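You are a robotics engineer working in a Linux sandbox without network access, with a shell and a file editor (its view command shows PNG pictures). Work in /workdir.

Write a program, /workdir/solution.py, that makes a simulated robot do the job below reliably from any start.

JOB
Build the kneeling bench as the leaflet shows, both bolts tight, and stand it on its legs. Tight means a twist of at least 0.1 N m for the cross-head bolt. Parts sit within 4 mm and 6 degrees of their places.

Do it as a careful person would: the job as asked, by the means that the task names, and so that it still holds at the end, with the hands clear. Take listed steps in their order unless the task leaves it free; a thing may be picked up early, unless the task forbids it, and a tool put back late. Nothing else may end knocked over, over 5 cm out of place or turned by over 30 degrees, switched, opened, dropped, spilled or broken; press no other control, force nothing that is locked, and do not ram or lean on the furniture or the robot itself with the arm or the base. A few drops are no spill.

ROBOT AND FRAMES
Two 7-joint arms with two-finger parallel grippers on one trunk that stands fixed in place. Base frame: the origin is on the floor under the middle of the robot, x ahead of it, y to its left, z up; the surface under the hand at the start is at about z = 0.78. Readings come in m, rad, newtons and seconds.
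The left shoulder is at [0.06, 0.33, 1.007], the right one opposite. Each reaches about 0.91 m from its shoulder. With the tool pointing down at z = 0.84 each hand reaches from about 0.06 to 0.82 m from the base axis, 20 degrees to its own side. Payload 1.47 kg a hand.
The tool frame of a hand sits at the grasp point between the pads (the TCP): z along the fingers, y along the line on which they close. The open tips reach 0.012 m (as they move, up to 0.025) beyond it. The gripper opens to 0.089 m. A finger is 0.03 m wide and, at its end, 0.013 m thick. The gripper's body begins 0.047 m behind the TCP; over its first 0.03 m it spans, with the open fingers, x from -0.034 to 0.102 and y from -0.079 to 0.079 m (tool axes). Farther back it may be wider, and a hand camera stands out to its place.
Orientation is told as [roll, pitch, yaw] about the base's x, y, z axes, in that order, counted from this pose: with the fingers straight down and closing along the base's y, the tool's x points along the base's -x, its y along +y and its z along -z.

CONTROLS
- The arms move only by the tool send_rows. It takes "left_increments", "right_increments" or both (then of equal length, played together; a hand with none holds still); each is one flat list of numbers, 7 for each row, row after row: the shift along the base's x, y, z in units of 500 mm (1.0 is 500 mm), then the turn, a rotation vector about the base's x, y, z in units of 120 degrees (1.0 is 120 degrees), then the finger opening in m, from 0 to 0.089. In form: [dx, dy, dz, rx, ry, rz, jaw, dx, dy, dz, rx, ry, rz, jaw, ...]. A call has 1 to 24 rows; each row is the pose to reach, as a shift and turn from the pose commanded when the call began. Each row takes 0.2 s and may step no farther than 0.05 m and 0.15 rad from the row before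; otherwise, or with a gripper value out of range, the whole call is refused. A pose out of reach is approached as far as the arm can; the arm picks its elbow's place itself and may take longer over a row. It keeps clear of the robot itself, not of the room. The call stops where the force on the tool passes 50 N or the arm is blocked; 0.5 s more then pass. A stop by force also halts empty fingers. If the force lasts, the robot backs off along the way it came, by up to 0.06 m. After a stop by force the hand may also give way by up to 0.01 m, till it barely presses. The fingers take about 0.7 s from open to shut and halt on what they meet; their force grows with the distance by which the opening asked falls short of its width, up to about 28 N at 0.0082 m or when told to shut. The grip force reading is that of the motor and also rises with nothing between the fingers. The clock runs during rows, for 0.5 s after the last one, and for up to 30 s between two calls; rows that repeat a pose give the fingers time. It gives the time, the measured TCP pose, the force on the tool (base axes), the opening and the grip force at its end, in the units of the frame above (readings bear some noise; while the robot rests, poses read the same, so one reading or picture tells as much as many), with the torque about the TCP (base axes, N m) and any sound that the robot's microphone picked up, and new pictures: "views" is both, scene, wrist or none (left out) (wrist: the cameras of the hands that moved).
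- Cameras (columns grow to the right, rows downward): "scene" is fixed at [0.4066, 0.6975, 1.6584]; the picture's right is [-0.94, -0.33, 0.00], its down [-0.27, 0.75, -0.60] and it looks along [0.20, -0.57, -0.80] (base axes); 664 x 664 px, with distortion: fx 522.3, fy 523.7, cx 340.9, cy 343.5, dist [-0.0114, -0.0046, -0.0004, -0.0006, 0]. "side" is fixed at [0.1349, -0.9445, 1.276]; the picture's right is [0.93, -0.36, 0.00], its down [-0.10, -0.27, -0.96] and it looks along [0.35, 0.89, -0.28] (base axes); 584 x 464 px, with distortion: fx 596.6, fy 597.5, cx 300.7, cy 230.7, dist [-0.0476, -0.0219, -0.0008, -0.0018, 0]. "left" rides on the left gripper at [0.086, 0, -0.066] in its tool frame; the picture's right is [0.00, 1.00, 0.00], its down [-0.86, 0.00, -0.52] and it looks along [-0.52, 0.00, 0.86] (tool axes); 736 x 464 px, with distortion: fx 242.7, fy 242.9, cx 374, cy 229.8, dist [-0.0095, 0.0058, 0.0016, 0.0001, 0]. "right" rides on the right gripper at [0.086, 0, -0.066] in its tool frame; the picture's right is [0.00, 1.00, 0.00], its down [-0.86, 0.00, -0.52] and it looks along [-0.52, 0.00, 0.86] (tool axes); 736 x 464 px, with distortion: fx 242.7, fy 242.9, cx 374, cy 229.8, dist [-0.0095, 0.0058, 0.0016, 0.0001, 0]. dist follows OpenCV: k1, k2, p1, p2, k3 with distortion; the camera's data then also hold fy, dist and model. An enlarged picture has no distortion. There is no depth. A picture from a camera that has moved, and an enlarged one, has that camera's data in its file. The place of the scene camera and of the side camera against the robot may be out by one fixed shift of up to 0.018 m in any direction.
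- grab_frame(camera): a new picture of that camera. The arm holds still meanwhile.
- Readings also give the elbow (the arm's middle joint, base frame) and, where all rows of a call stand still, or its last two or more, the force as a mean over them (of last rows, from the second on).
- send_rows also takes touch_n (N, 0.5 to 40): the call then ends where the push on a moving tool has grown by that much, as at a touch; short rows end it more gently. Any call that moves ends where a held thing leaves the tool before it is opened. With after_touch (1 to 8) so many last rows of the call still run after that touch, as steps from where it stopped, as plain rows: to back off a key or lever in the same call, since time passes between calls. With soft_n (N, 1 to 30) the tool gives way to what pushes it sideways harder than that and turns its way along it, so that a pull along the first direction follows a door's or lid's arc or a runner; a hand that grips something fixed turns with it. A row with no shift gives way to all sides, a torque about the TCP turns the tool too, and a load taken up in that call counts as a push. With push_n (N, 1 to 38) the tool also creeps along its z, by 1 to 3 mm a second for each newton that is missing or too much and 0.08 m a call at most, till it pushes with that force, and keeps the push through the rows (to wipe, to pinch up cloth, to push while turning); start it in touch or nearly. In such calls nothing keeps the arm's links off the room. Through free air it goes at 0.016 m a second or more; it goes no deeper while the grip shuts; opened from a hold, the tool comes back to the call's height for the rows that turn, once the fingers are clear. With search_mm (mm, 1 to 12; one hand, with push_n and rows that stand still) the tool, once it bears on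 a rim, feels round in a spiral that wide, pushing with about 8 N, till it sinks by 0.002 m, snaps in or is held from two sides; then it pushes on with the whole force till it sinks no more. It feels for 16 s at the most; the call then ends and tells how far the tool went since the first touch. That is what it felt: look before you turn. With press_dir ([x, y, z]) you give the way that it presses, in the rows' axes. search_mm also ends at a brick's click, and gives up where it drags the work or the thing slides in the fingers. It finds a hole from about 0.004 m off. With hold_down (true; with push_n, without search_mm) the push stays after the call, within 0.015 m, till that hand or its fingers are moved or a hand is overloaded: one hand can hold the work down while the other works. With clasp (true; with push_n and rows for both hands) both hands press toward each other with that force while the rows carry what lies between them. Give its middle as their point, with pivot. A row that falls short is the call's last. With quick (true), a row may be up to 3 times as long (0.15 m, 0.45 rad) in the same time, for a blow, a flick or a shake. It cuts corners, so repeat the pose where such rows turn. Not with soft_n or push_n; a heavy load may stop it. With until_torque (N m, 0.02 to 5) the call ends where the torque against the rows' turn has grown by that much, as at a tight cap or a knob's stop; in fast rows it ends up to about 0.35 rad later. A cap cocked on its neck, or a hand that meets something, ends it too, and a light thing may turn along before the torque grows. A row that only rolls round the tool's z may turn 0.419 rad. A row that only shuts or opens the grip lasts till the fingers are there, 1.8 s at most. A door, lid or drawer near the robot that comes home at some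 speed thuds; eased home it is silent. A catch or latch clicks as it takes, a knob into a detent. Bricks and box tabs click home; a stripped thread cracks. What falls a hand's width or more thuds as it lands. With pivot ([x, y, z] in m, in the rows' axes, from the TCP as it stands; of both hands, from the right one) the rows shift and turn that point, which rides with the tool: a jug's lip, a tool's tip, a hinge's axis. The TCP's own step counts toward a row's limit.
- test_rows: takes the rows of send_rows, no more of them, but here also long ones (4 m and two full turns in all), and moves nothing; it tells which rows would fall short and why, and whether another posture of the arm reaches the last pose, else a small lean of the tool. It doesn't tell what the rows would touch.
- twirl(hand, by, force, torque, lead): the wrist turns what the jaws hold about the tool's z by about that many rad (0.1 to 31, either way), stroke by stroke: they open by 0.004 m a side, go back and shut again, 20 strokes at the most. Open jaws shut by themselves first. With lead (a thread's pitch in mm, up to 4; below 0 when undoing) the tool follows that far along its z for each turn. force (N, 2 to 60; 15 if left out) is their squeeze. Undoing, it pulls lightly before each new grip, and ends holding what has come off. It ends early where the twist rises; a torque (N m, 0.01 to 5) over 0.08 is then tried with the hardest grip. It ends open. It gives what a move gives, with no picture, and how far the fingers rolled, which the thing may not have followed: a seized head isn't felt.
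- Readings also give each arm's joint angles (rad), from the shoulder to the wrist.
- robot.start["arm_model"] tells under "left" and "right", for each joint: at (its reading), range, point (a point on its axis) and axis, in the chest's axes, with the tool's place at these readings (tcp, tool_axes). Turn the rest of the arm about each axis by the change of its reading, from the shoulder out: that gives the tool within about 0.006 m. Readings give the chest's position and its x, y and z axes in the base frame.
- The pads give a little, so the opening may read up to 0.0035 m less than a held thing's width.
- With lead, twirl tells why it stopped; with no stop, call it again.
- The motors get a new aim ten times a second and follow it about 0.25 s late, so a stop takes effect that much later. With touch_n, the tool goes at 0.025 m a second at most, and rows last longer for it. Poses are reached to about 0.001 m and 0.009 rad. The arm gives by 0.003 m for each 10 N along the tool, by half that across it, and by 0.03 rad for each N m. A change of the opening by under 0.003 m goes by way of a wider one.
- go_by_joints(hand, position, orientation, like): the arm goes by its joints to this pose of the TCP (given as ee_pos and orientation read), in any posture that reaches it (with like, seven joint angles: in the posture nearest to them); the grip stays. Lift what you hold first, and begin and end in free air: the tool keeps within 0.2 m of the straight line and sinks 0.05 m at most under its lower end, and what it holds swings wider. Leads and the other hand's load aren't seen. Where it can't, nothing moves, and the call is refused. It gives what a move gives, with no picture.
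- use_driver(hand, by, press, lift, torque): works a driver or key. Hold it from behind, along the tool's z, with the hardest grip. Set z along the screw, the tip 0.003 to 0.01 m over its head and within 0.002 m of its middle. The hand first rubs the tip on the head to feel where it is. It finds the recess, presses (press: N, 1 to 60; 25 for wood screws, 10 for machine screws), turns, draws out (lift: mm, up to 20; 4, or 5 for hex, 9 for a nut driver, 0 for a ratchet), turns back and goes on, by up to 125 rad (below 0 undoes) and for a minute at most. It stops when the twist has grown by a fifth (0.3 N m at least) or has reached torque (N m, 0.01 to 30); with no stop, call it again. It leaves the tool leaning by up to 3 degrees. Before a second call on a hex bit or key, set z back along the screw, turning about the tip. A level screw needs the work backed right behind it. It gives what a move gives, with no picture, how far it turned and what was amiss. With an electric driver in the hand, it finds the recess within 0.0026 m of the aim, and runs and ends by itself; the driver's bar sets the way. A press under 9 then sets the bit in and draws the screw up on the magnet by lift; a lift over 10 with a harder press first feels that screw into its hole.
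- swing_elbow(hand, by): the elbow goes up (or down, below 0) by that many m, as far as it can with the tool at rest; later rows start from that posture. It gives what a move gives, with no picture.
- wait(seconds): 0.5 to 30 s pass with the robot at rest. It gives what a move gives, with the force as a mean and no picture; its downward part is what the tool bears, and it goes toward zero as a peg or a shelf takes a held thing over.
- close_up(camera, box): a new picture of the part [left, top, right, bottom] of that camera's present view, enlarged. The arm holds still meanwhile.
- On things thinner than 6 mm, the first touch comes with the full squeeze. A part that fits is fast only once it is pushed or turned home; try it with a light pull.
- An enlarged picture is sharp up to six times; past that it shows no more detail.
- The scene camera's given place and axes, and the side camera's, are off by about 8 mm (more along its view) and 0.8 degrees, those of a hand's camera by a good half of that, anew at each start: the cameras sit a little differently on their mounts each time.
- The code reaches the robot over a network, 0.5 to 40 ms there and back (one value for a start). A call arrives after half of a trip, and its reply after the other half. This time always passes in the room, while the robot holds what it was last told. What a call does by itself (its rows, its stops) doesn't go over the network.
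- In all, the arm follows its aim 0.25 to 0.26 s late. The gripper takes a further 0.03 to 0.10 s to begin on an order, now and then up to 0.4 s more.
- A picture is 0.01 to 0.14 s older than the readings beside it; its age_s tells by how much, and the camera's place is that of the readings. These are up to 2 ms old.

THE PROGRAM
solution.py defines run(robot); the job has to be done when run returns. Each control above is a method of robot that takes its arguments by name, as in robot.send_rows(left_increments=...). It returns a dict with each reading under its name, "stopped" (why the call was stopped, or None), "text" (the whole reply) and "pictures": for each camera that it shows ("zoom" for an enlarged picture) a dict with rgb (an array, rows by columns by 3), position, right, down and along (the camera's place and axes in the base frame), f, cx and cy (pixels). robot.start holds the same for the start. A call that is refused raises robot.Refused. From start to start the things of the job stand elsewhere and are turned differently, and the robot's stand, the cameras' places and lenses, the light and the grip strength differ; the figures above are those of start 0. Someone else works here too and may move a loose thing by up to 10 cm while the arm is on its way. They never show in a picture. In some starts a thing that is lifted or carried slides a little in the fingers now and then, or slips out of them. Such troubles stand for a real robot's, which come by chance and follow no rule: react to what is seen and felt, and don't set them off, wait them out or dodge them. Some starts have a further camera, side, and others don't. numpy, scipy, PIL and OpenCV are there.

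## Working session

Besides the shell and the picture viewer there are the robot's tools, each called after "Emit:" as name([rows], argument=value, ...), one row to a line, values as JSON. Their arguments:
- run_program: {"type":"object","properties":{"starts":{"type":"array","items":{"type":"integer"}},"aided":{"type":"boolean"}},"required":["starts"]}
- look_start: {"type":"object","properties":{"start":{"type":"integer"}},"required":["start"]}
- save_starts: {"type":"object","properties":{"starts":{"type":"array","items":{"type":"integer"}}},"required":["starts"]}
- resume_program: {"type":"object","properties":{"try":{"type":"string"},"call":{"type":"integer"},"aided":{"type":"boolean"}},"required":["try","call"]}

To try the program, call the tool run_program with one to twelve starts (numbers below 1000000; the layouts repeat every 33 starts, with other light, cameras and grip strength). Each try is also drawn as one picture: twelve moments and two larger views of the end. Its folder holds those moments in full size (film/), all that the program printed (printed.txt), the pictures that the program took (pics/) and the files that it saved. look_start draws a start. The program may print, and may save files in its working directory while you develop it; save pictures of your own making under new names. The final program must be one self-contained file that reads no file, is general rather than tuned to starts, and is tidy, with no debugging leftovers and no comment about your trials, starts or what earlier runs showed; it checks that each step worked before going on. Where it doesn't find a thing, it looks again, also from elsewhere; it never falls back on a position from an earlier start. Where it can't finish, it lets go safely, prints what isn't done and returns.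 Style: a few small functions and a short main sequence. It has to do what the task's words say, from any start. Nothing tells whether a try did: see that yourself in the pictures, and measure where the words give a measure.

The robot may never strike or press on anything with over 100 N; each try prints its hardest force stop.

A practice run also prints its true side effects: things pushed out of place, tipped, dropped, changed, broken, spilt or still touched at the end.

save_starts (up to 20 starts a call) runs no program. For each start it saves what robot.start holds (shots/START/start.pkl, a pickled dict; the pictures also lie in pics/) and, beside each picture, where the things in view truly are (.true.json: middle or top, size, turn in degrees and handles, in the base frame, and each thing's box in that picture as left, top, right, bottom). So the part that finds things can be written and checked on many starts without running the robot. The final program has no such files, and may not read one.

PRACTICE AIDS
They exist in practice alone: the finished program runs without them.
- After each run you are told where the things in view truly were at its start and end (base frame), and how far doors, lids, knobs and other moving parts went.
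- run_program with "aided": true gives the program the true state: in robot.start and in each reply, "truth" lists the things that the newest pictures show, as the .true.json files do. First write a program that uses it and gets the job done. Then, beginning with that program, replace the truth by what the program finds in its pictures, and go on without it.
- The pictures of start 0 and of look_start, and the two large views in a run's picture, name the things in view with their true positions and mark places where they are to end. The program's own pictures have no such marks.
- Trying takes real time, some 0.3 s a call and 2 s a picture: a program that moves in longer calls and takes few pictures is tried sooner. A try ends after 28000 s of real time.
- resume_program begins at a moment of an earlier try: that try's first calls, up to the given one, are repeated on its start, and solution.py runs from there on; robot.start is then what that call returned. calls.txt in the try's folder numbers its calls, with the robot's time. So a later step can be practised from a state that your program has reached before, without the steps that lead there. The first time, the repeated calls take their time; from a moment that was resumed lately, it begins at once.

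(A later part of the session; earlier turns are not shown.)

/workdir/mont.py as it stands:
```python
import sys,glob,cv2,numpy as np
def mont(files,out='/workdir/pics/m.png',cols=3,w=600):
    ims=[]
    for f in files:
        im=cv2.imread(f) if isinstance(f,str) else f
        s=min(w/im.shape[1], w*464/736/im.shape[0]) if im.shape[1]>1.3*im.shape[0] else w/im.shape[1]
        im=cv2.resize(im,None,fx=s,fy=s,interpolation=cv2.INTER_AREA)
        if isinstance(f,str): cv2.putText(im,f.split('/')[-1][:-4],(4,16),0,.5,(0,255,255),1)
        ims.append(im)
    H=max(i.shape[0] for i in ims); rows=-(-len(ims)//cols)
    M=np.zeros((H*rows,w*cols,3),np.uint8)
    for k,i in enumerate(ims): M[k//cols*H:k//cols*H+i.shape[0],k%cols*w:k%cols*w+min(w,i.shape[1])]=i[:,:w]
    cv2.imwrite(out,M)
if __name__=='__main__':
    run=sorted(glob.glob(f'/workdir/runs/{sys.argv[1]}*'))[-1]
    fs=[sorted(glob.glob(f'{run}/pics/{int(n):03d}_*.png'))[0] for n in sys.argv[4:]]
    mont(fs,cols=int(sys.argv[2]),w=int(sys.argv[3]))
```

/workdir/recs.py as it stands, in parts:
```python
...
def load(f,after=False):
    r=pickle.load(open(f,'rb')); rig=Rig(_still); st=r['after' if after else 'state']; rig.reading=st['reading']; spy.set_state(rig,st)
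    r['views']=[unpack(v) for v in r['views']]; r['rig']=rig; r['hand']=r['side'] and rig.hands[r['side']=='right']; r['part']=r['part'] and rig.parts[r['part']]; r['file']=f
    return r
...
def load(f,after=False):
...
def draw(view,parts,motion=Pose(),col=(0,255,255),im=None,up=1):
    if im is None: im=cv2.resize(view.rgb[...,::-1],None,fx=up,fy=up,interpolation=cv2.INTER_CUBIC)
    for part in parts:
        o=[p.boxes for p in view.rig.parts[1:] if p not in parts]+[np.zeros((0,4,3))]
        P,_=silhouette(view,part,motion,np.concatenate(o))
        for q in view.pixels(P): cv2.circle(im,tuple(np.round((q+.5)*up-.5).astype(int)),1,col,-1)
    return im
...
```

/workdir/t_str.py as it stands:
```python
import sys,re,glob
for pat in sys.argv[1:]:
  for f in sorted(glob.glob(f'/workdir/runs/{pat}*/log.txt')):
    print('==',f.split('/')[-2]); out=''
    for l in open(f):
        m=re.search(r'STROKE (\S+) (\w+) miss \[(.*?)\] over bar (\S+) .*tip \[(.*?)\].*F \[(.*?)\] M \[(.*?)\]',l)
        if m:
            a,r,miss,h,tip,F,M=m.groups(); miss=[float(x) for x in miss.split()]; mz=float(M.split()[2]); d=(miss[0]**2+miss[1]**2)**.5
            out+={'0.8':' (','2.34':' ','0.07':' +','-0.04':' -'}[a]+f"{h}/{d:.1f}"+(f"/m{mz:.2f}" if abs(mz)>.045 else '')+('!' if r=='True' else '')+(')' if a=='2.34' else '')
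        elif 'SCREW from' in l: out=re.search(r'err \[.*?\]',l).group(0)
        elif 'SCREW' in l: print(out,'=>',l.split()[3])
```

```bash
cd /workdir; cat > show.py <<'E'
from recs import *
from mont import mont
import sys
ims=[]
for a in sys.argv[3:]:
    run,n,*k=a.split(':'); f=glob.glob(f'/workdir/runs/{run}*/rec/{int(n):03d}_*')[0]; r=load(f,True); rig=r['rig']
    for j in (map(int,k[0].split(',')) if k else [1]):
        v=r['views'][j]; im=draw(v,[r['part']]); cv2.putText(im,a,(4,30),0,1,(0,255,255),2); ims.append(im)
mont(ims,cols=int(sys.argv[1]),w=int(sys.argv[2]))
E
python show.py 4 450 051_start198:42 051_start198:44 051_start198:45 051_start198:47 051_start210:38 051_start210:40 051_start210:41 051_start210:43 051_start215:39 051_start215:41 051_start215:42 051_start215:44
```

```text
(no output)
```

View /workdir/pics/m.png

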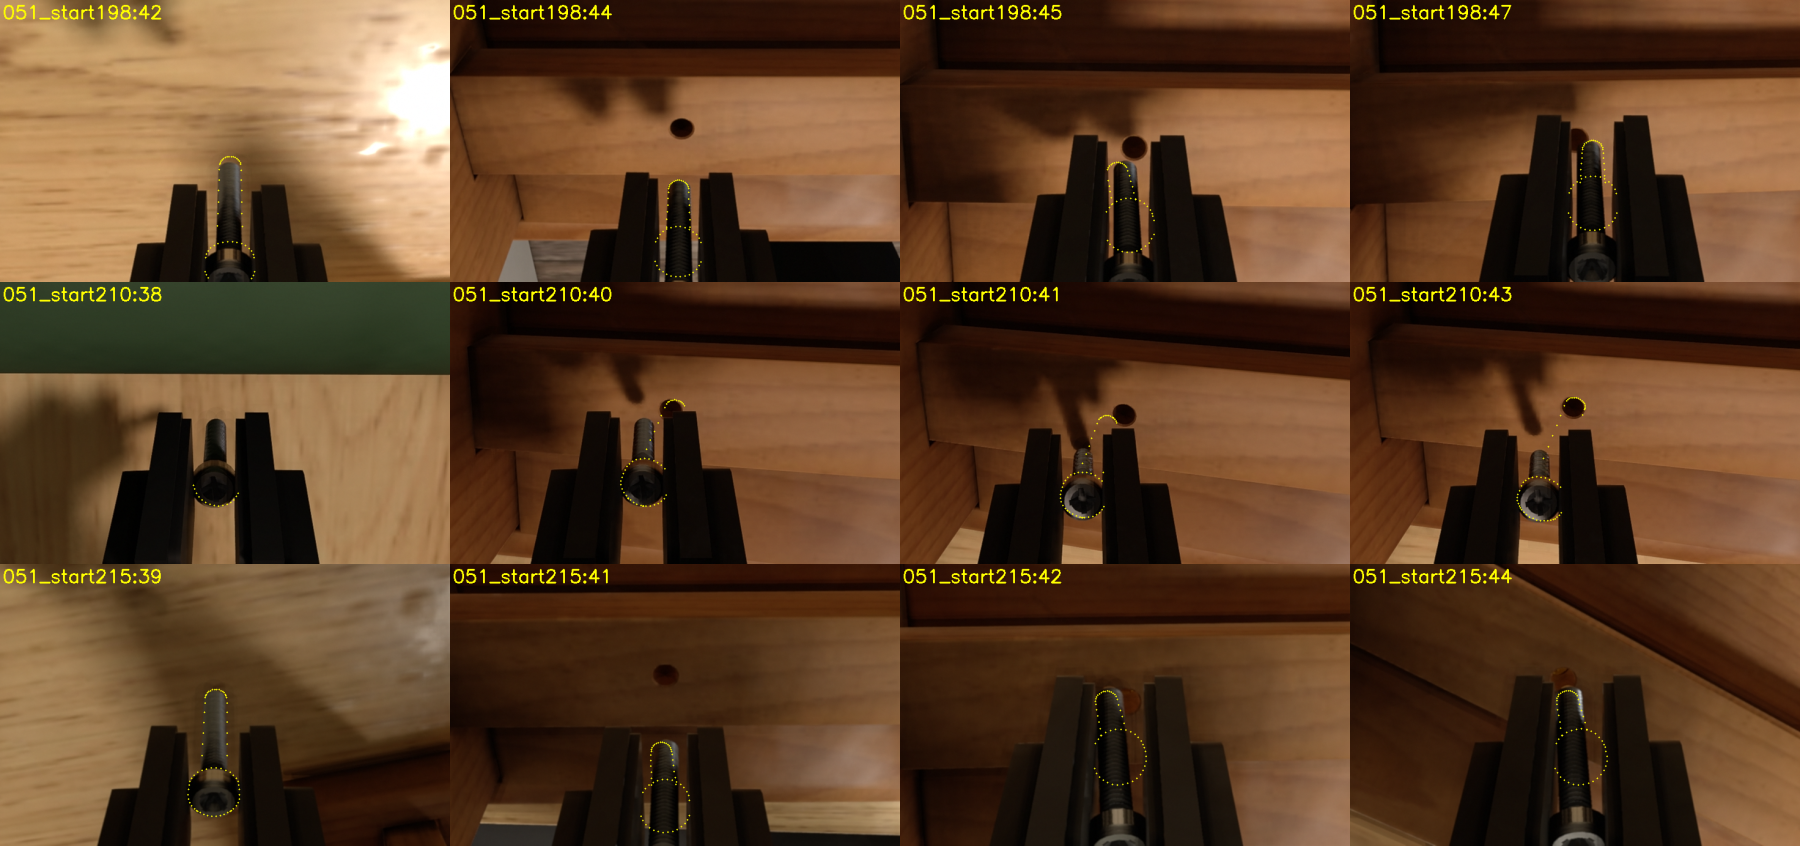

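```bash
cd /workdir; python t_str.py 051_start217 051_start199 051_start204 051_start208 051_start205 051_start198| cut -c1-420; grep -n "feel\|bit driver\|SCREW\|PRINT\|held driver" runs/051_start217/log.txt | sed -n '/held driver/,$p' | cut -c1-200 | sed -n '1,26p;78,110p'
```

```text
== 051_start217
err [0.3 1.3 0. ] (0.5/1.0 => False
err [0.3 1.3 0. ] (6.6/0.7 6.6/1.6) (6.4/1.1 5.8/0.3) (6.0/0.4 5.7/0.3) (5.6/0.4 5.1/0.5) (4.9/0.3/m0.05 4.8/0.4) (4.5/0.1 4.3/0.2) (-0.6/4.0 => False
err [0.8 0.9 1.1] (3.6/0.9 3.3/1.7) (4.1/1.8 4.0/1.4) (3.8/3.6 3.9/0.9) (3.9/3.3 3.8/1.1) (3.9/3.1 3.9/0.6) (4.1/4.4 3.9/0.5) (4.1/5.4 4.1/2.8) (7.5/3.6 7.5/1.8) => False
err [0.5 1.  1.1] (-0.1/4.9 => False
err [ 0.  -0.8  1.1] (-0.1/4.1 => False
err [1.2 3.  1.1] (0.3/5.2 => False
err [-1.3  1.5  1.1] (0.0/5.5 => False
err [2.  0.6 1.1] (-0.2/4.6 => False
err [0.5 1.3 1.1] (0.2/5.3 => False
err [0.7 1.  1.1] (3.1/0.8 2.1/1.8) (1.8/0.2 1.4/0.6) (1.3/0.4 1.0/0.4) (0.8/0.9 0.7/1.5!) +0.3/0.8/m0.18 +0.2/0.7/m0.18 +0.2/0.8/m0.19 -0.1/0.4/m-0.05 => True
err [0.5 0.3 0. ] (10.4/2.1 9.8/0.7) (9.9/3.0 9.5/0.6) => False
== 051_start199
err [0.7 0.5 0. ] (6.5/0.7 5.8/0.4) (5.9/0.1 5.5/0.3) (5.3/0.2 4.8/0.1) (5.1/0.3/m0.05 4.5/0.8) (4.3/0.4 3.8/0.4) (3.6/0.8 3.4/0.8) (3.4/0.5 2.8/1.6) (5.6/0.7 5.4/2.0) (-1.0/2.6 => False
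err [0.2 0.5 0.6] (0.1/4.9 => False
err [0.1 0.2 0.6] (3.0/0.9 2.6/1.6) (2.3/0.4 2.1/0.3) (1.9/0.3 1.5/0.3) (1.4/0.5 1.1/0.1!) +1.3/0.2/m0.05 +1.3/0.2/m0.16 +1.3/0.2/m0.19 +1.3/0.2/m0.20 +0.9/0.1/m0.26 -0.9/0.1/m-0.05 => True
err [ 1.  -0.3  0. ] (6.8/0.6 6.5/1.7) (6.2/0.6 5.6/0.9) (5.7/0.2 5.3/0.1) (5.0/0.5 4.9/0.4) (4.4/0.1 4.0/0.3) (4.0/0.4 3.6/0.1) (3.6/0.3 3.2/0.5) (3.1/0.3 2.8/0.4) (2.6/0.2 2.3/0.2) (2.0/0.9 1.6/0.6) (1.6/0.5 1.0/0.4) (1.0/0.3 0.7/0.2) (1.3/0.4 0.3/0.5!) +0.6/0.4/m0.13 +0.5/0.2/m0.10 +0.5/0.2/m0.15 +0.3/0.3/m0.19 +0.3/0.1/m0.24 -0.4/0.3/m-0.06 => True
== 051_start204
err [0.9 0.6 0. ] (7.3/0.6 6.9/1.3) (6.7/0.3 6.8/0.4) (6.3/0.5 5.9/0.4) (5.9/0.6 5.5/0.4) (5.5/0.4 5.1/0.4) (5.0/0.1 3.7/0.2) (3.9/0.1 3.4/0.2) (3.0/0.3 2.9/0.0) (2.6/0.1 2.1/0.4) (2.0/0.4 1.7/0.1) (1.6/0.2 1.4/0.1) (1.0/0.4 0.7/0.2/m0.07) (1.8/1.0 0.5/0.5!) +0.5/2.5 +0.4/2.7 +0.3/3.1/m0.08 +-0.1/0.5 +-0.2/0.7/m0.20 --0.2/0.0 => True
err [ 0.3 -0.   0. ] (6.6/0.4 6.4/1.1) (6.0/0.1 5.7/0.1) (5.6/0.6 5.1/0.3) (4.9/0.2 4.7/0.1) (4.2/0.2 4.4/0.3) (4.1/0.6 3.5/0.4) (3.4/0.8 3.2/0.3) (3.0/0.1 2.5/0.1) (2.4/0.1 2.0/0.2) (1.8/0.1 1.2/0.5) (1.4/0.1 0.9/0.3) (0.8/0.4 0.3/0.2) (0.4/0.1! +0.3/0.3/m0.06 +0.3/0.1/m0.13 +0.3/0.2/m0.14 +0.3/0.2/m0.18 +0.3/0.4/m0.20 +0.3/0.0/m0.27 -0.3/0.2 => True
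== 051_start208
err [-0.4 -0.1  0. ] (6.5/0.4 6.1/0.7) (5.9/0.1 5.7/0.2/m0.05) (5.6/0.3 4.9/0.2) (4.6/0.5 4.3/0.3) (4.3/0.3 4.0/0.2/m0.07) (3.7/0.0 3.4/0.2) (3.3/0.5 2.8/0.2) (2.6/0.4 2.3/0.1) (2.0/0.2 1.5/0.1) (1.5/0.3 1.1/0.2) (0.9/0.5 0.5/0.4) (1.1/0.6 0.2/0.6) (0.0/0.8! +-0.3/0.2 +-0.3/0.1/m0.12 +-0.3/0.1/m0.21 --0.3/0.4 => True
err [-0.2  0.4  0. ] (6.8/0.1 6.4/0.7/m0.05) (6.5/0.0 5.8/0.5) (5.7/0.5 5.3/0.3) (5.2/0.3 4.9/0.1) (4.3/0.4 4.0/0.2) (3.8/0.3 3.4/0.3) (3.0/0.7 2.8/0.2) (2.7/0.4 2.3/0.4) (1.9/0.2 1.6/0.5) (1.5/0.4 0.9/0.2) (1.0/0.1 0.3/0.1) (0.6/0.6 0.0/0.6/m0.06) (1.0/0.8 -0.1/0.5!) +-0.2/0.4/m0.06 +-0.2/0.3/m0.05 +-0.1/0.9/m0.16 +-0.2/0.2/m0.19 +-0.4/0.6/m0.26 --0.4/0.5 => True
== 051_start205
err [0.3 1.  0. ] (6.6/2.2 5.6/2.3) (5.5/0.7 5.2/0.4) (5.3/0.4 4.6/0.7) (4.5/0.4 4.1/0.3) (4.2/0.3 3.5/0.4) (3.6/0.3 3.2/0.5) (3.2/0.1 2.7/0.5) (2.7/0.3 2.2/0.3) (2.0/0.4 1.8/0.0) (1.6/0.2 1.2/0.1) (0.8/0.2 0.8/0.5) (0.5/0.3 0.3/0.1!) +0.1/0.4/m0.05 +0.1/0.2/m0.09 +0.1/0.2/m0.17 +0.1/0.2/m0.23 -0.1/0.1 => True
err [0.3 0.6 0. ] (6.6/0.7 6.1/0.9) (5.9/0.3 5.8/0.6) (5.7/0.2 5.4/0.2) (5.2/0.2 4.9/0.2) (4.6/0.5 4.2/0.4) (4.2/0.2 3.9/0.2) (3.8/0.5 3.4/0.1) (3.3/0.2 2.8/0.1) (2.7/0.4 2.4/0.3) (2.1/0.3 2.0/0.0) (1.6/0.0 1.2/0.3) (0.9/0.1/m-0.05 0.6/0.3) (1.3/0.7 0.6/0.2/m-0.05!) +0.7/0.2 +0.7/0.2/m0.07 +0.7/0.2/m0.18 +0.5/0.2/m0.21 -0.5/0.1/m-0.09 => True
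== 051_start198
err [-0.1  0.7  0. ] (7.5/0.7 5.7/2.1) (5.6/1.3 5.1/1.0) (5.1/0.8 4.5/0.2) (4.3/0.1/m0.05 4.1/0.0) (4.0/0.6 3.4/0.7) (3.7/0.4 3.3/0.6) (3.0/0.9 2.6/0.2) (2.4/0.1 2.2/0.6) (1.9/0.1 1.5/0.5) (1.6/0.5 1.0/0.2) (0.7/0.7 0.3/0.2) (0.3/0.1 0.1/0.5/m0.13) (0.7/1.2/m0.05 0.0/0.7!) +-0.4/0.1 +-0.4/0.1 +-0.4/0.0/m0.24 --0.4/0.1 => True
err [ 0.4 -0.   0. ] (6.6/0.5/m-0.05 6.2/0.7) (6.2/0.3 5.9/0.1) (5.3/0.6 5.2/0.1) (5.1/0.1 4.7/0.1) (4.5/0.1 4.3/0.5) (4.0/0.1 3.7/0.3) (3.5/0.1 3.1/0.3) (2.8/0.2 2.7/0.7) (2.4/0.3 2.3/0.1) (2.0/0.4 1.6/0.4) (1.8/1.3 1.4/0.9) (1.3/0.1 0.9/0.6) (1.0/0.1 1.1/0.4!) +0.8/0.4/m0.09 +0.8/0.3 +0.8/0.1/m0.25 -0.8/0.1 => True
188:469 824.4 #62 held driver moved 2.4 err [-0.8  0.4  0.3] yaw -119.6/-55.0 tilt 0.5/0 q [0.45, 0.54] max 0.7 
190:475 836.3 #64 held driver moved 0.0 err [ 0.2 -0.6 -0.2] yaw 60.0/125.0 tilt 0.1/1 q [0.64, 0.64] max 0.66 
192:478 841.7 feel right [ 0.4126 -0.3684  1.0185] lean 0.69 roll 0.7 q7 -0.8 jaw 0.0278
193:488 847.0 #65 bit driver moved 9.0 err [ 1.3  2.2 -2.7] yaw 59.8/120.0 tilt 0.4/3 q [0.49] max 0.49 
194:488 847.0 SCREW from err [0.3 1.3 0. ] yaw -48.9/58.0 tilt 0.0/0 err [ 1.3  2.2 -2.7] yaw 59.8/120.0 tilt 0.4/3
197:491 851.5 SCREW False err [0.3 1.3 0. ] yaw -48.9/15.0 tilt 0.0/0 err [ 1.9  0.5 -2.5] yaw 14.1/75.0 tilt 0.4/4
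199:497 856.5 #67 held driver moved 4.0 err [1.  1.4 0.5] yaw 60.1/121.0 tilt 0.6/4 q [0.42, 0.65] max 0.67 
201:500 862.0 feel right [ 0.4139 -0.3655  1.015 ] lean 0.70 roll 0.7 q7 -0.7 jaw 0.0267
202:510 866.8 #68 bit driver moved 12.9 err [ 0.1 -0.9  0.5] yaw 60.0/121.0 tilt 2.6/3 q [0.73] max 0.73 
203:510 866.8 SCREW from err [0.3 1.3 0. ] yaw -48.9/15.0 tilt 0.0/0 err [ 0.1 -0.9  0.5] yaw 60.0/121.0 tilt 2.6/3
218:555 973.9 SCREW False err [0.1 0.5 1.1] yaw -48.9/31.0 tilt 0.0/0 err [-0.4 -0.4 -0.6] yaw 14.3/75.0 tilt 0.7/4
220:558 975.5 #69 held driver moved 1.6 err [ 0.8  1.3 -0. ] yaw 14.4/75.0 tilt 0.1/3 q [0.55, 0.55] max 0.65 
222:563 980.0 #71 held driver moved 1.6 err [1.4 1.4 0.6] yaw 74.8/136.0 tilt 0.4/5 q [0.54, 0.56] max 0.62 
224:566 985.2 feel right [ 0.4114 -0.3688  1.0144] lean 0.65 roll 0.9 q7 -0.9 jaw 0.0267
225:576 990.0 #72 bit driver moved 13.7 err [-0.3 -1.8  0.6] yaw 74.7/136.0 tilt 4.0/5 q [0.7] max 0.7 
226:576 990.0 SCREW from err [0.8 0.9 1.1] yaw -48.9/31.0 tilt 0.0/0 err [-0.3 -1.8  0.6] yaw 74.7/136.0 tilt 4.0/5
244:629 1119.5 SCREW False err [-0.8  0.2  1.1] yaw -48.9/66.0 tilt 0.0/0 err [2.3 2.8 8.5] yaw -105.1/-45.0 tilt 0.5/8
246:636 1128.5 #74 held driver moved 10.1 err [-1.3 -0.9 -1.4] yaw 75.1/136.0 tilt 0.3/9 q [0.3, 0.48] max 0.54 
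248:639 1133.6 feel right [ 0.4116 -0.3745  1.0196] lean 0.59 roll 1.0 q7 -1.0 jaw 0.0267
249:649 1138.2 #75 bit driver moved 9.5 err [-0.2 -0.7  0.5] yaw 75.1/136.0 tilt 0.3/9 q [0.4] max 0.4 
250:649 1138.2 SCREW from err [0.5 1.  1.1] yaw -48.9/66.0 tilt 0.0/0 err [-0.2 -0.7  0.5] yaw 75.1/136.0 tilt 0.3/9
253:654 1144.3 SCREW False err [0.5 1.  1.1] yaw -48.9/66.0 tilt 0.0/0 err [-1.3  0.6  0.9] yaw 28.9/89.0 tilt 1.0/8
255:660 1149.3 #77 held driver moved 2.0 err [-0.8  1.   0.4] yaw 74.7/135.0 tilt 0.5/9 q [0.46, 0.52] max 0.58 
257:663 1154.6 feel right [ 0.4095 -0.3756  1.0213] lean 0.59 roll 1.0 q7 -1.0 jaw 0.0267
258:673 1159.3 #78 bit driver moved 9.5 err [-0.6  1.1  0.7] yaw 74.7/135.0 tilt 0.5/9 q [0.38] max 0.38 
259:673 1159.3 SCREW from err [ 0.  -0.8  1.1] yaw -48.9/66.0 tilt 0.0/0 err [-0.6  1.1  0.7] yaw 74.7/135.0 tilt 0.5/9
```

```bash
cd /workdir; tail -32 runs/051_start199/log.txt | cut -c1-330
```

```text
    back_away(hand)
    ~~~~~~~~~^^^^^^
  File "/workdir/spy.py", line 57, in g
    try: return f(*a,**k)
                ~^^^^^^^^
  File "/workdir/core.py", line 1799, in back_away
    hand.shift(-UP * 0.12, 0.025, touch_n=3)
    ~~~~~~~~~~^^^^^^^^^^^^^^^^^^^^^^^^^^^^^^
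  File "/workdir/core.py", line 466, in shift
    return self.move(self.pose + offset, speed, **options)
           ~~~~~~~~~^^^^^^^^^^^^^^^^^^^^^^^^^^^^^^^^^^^^^^
  File "/workdir/core.py", line 463, in move
    return self.follow(glide(self.pose, goal, speed, pivot=pivot), **options)
           ~~~~~~~~~~~^^^^^^^^^^^^^^^^^^^^^^^^^^^^^^^^^^^^^^^^^^^^^^^^^^^^^^^
  File "/workdir/core.py", line 458, in follow
    raise Trouble(f"the {self.side} arm stopped: {stopped or 'out of reach'}")
core.Trouble: the left arm stopped: out of reach

During handling of the above exception, another exception occurred:

Traceback (most recent call last):
  File "/workdir/spy.py", line 64, in run
    try: core.run(SPY); log('END')
         ~~~~~~~~^^^^^
  File "/workdir/core.py", line 1850, in run
    print(f"Trouble with {STEPS[done][0]}: {trouble}")
    ~~~~~^^^^^^^^^^^^^^^^^^^^^^^^^^^^^^^^^^^^^^^^^^^^^
  File "/workdir/watch.py", line 55, in print_
    if TROUBLES[0]>=LIMIT[0] or time.time()-T0>LIMIT[1]: raise Abort()
                                                         ^^^^^^^^^^^^^
watch.Abort
```

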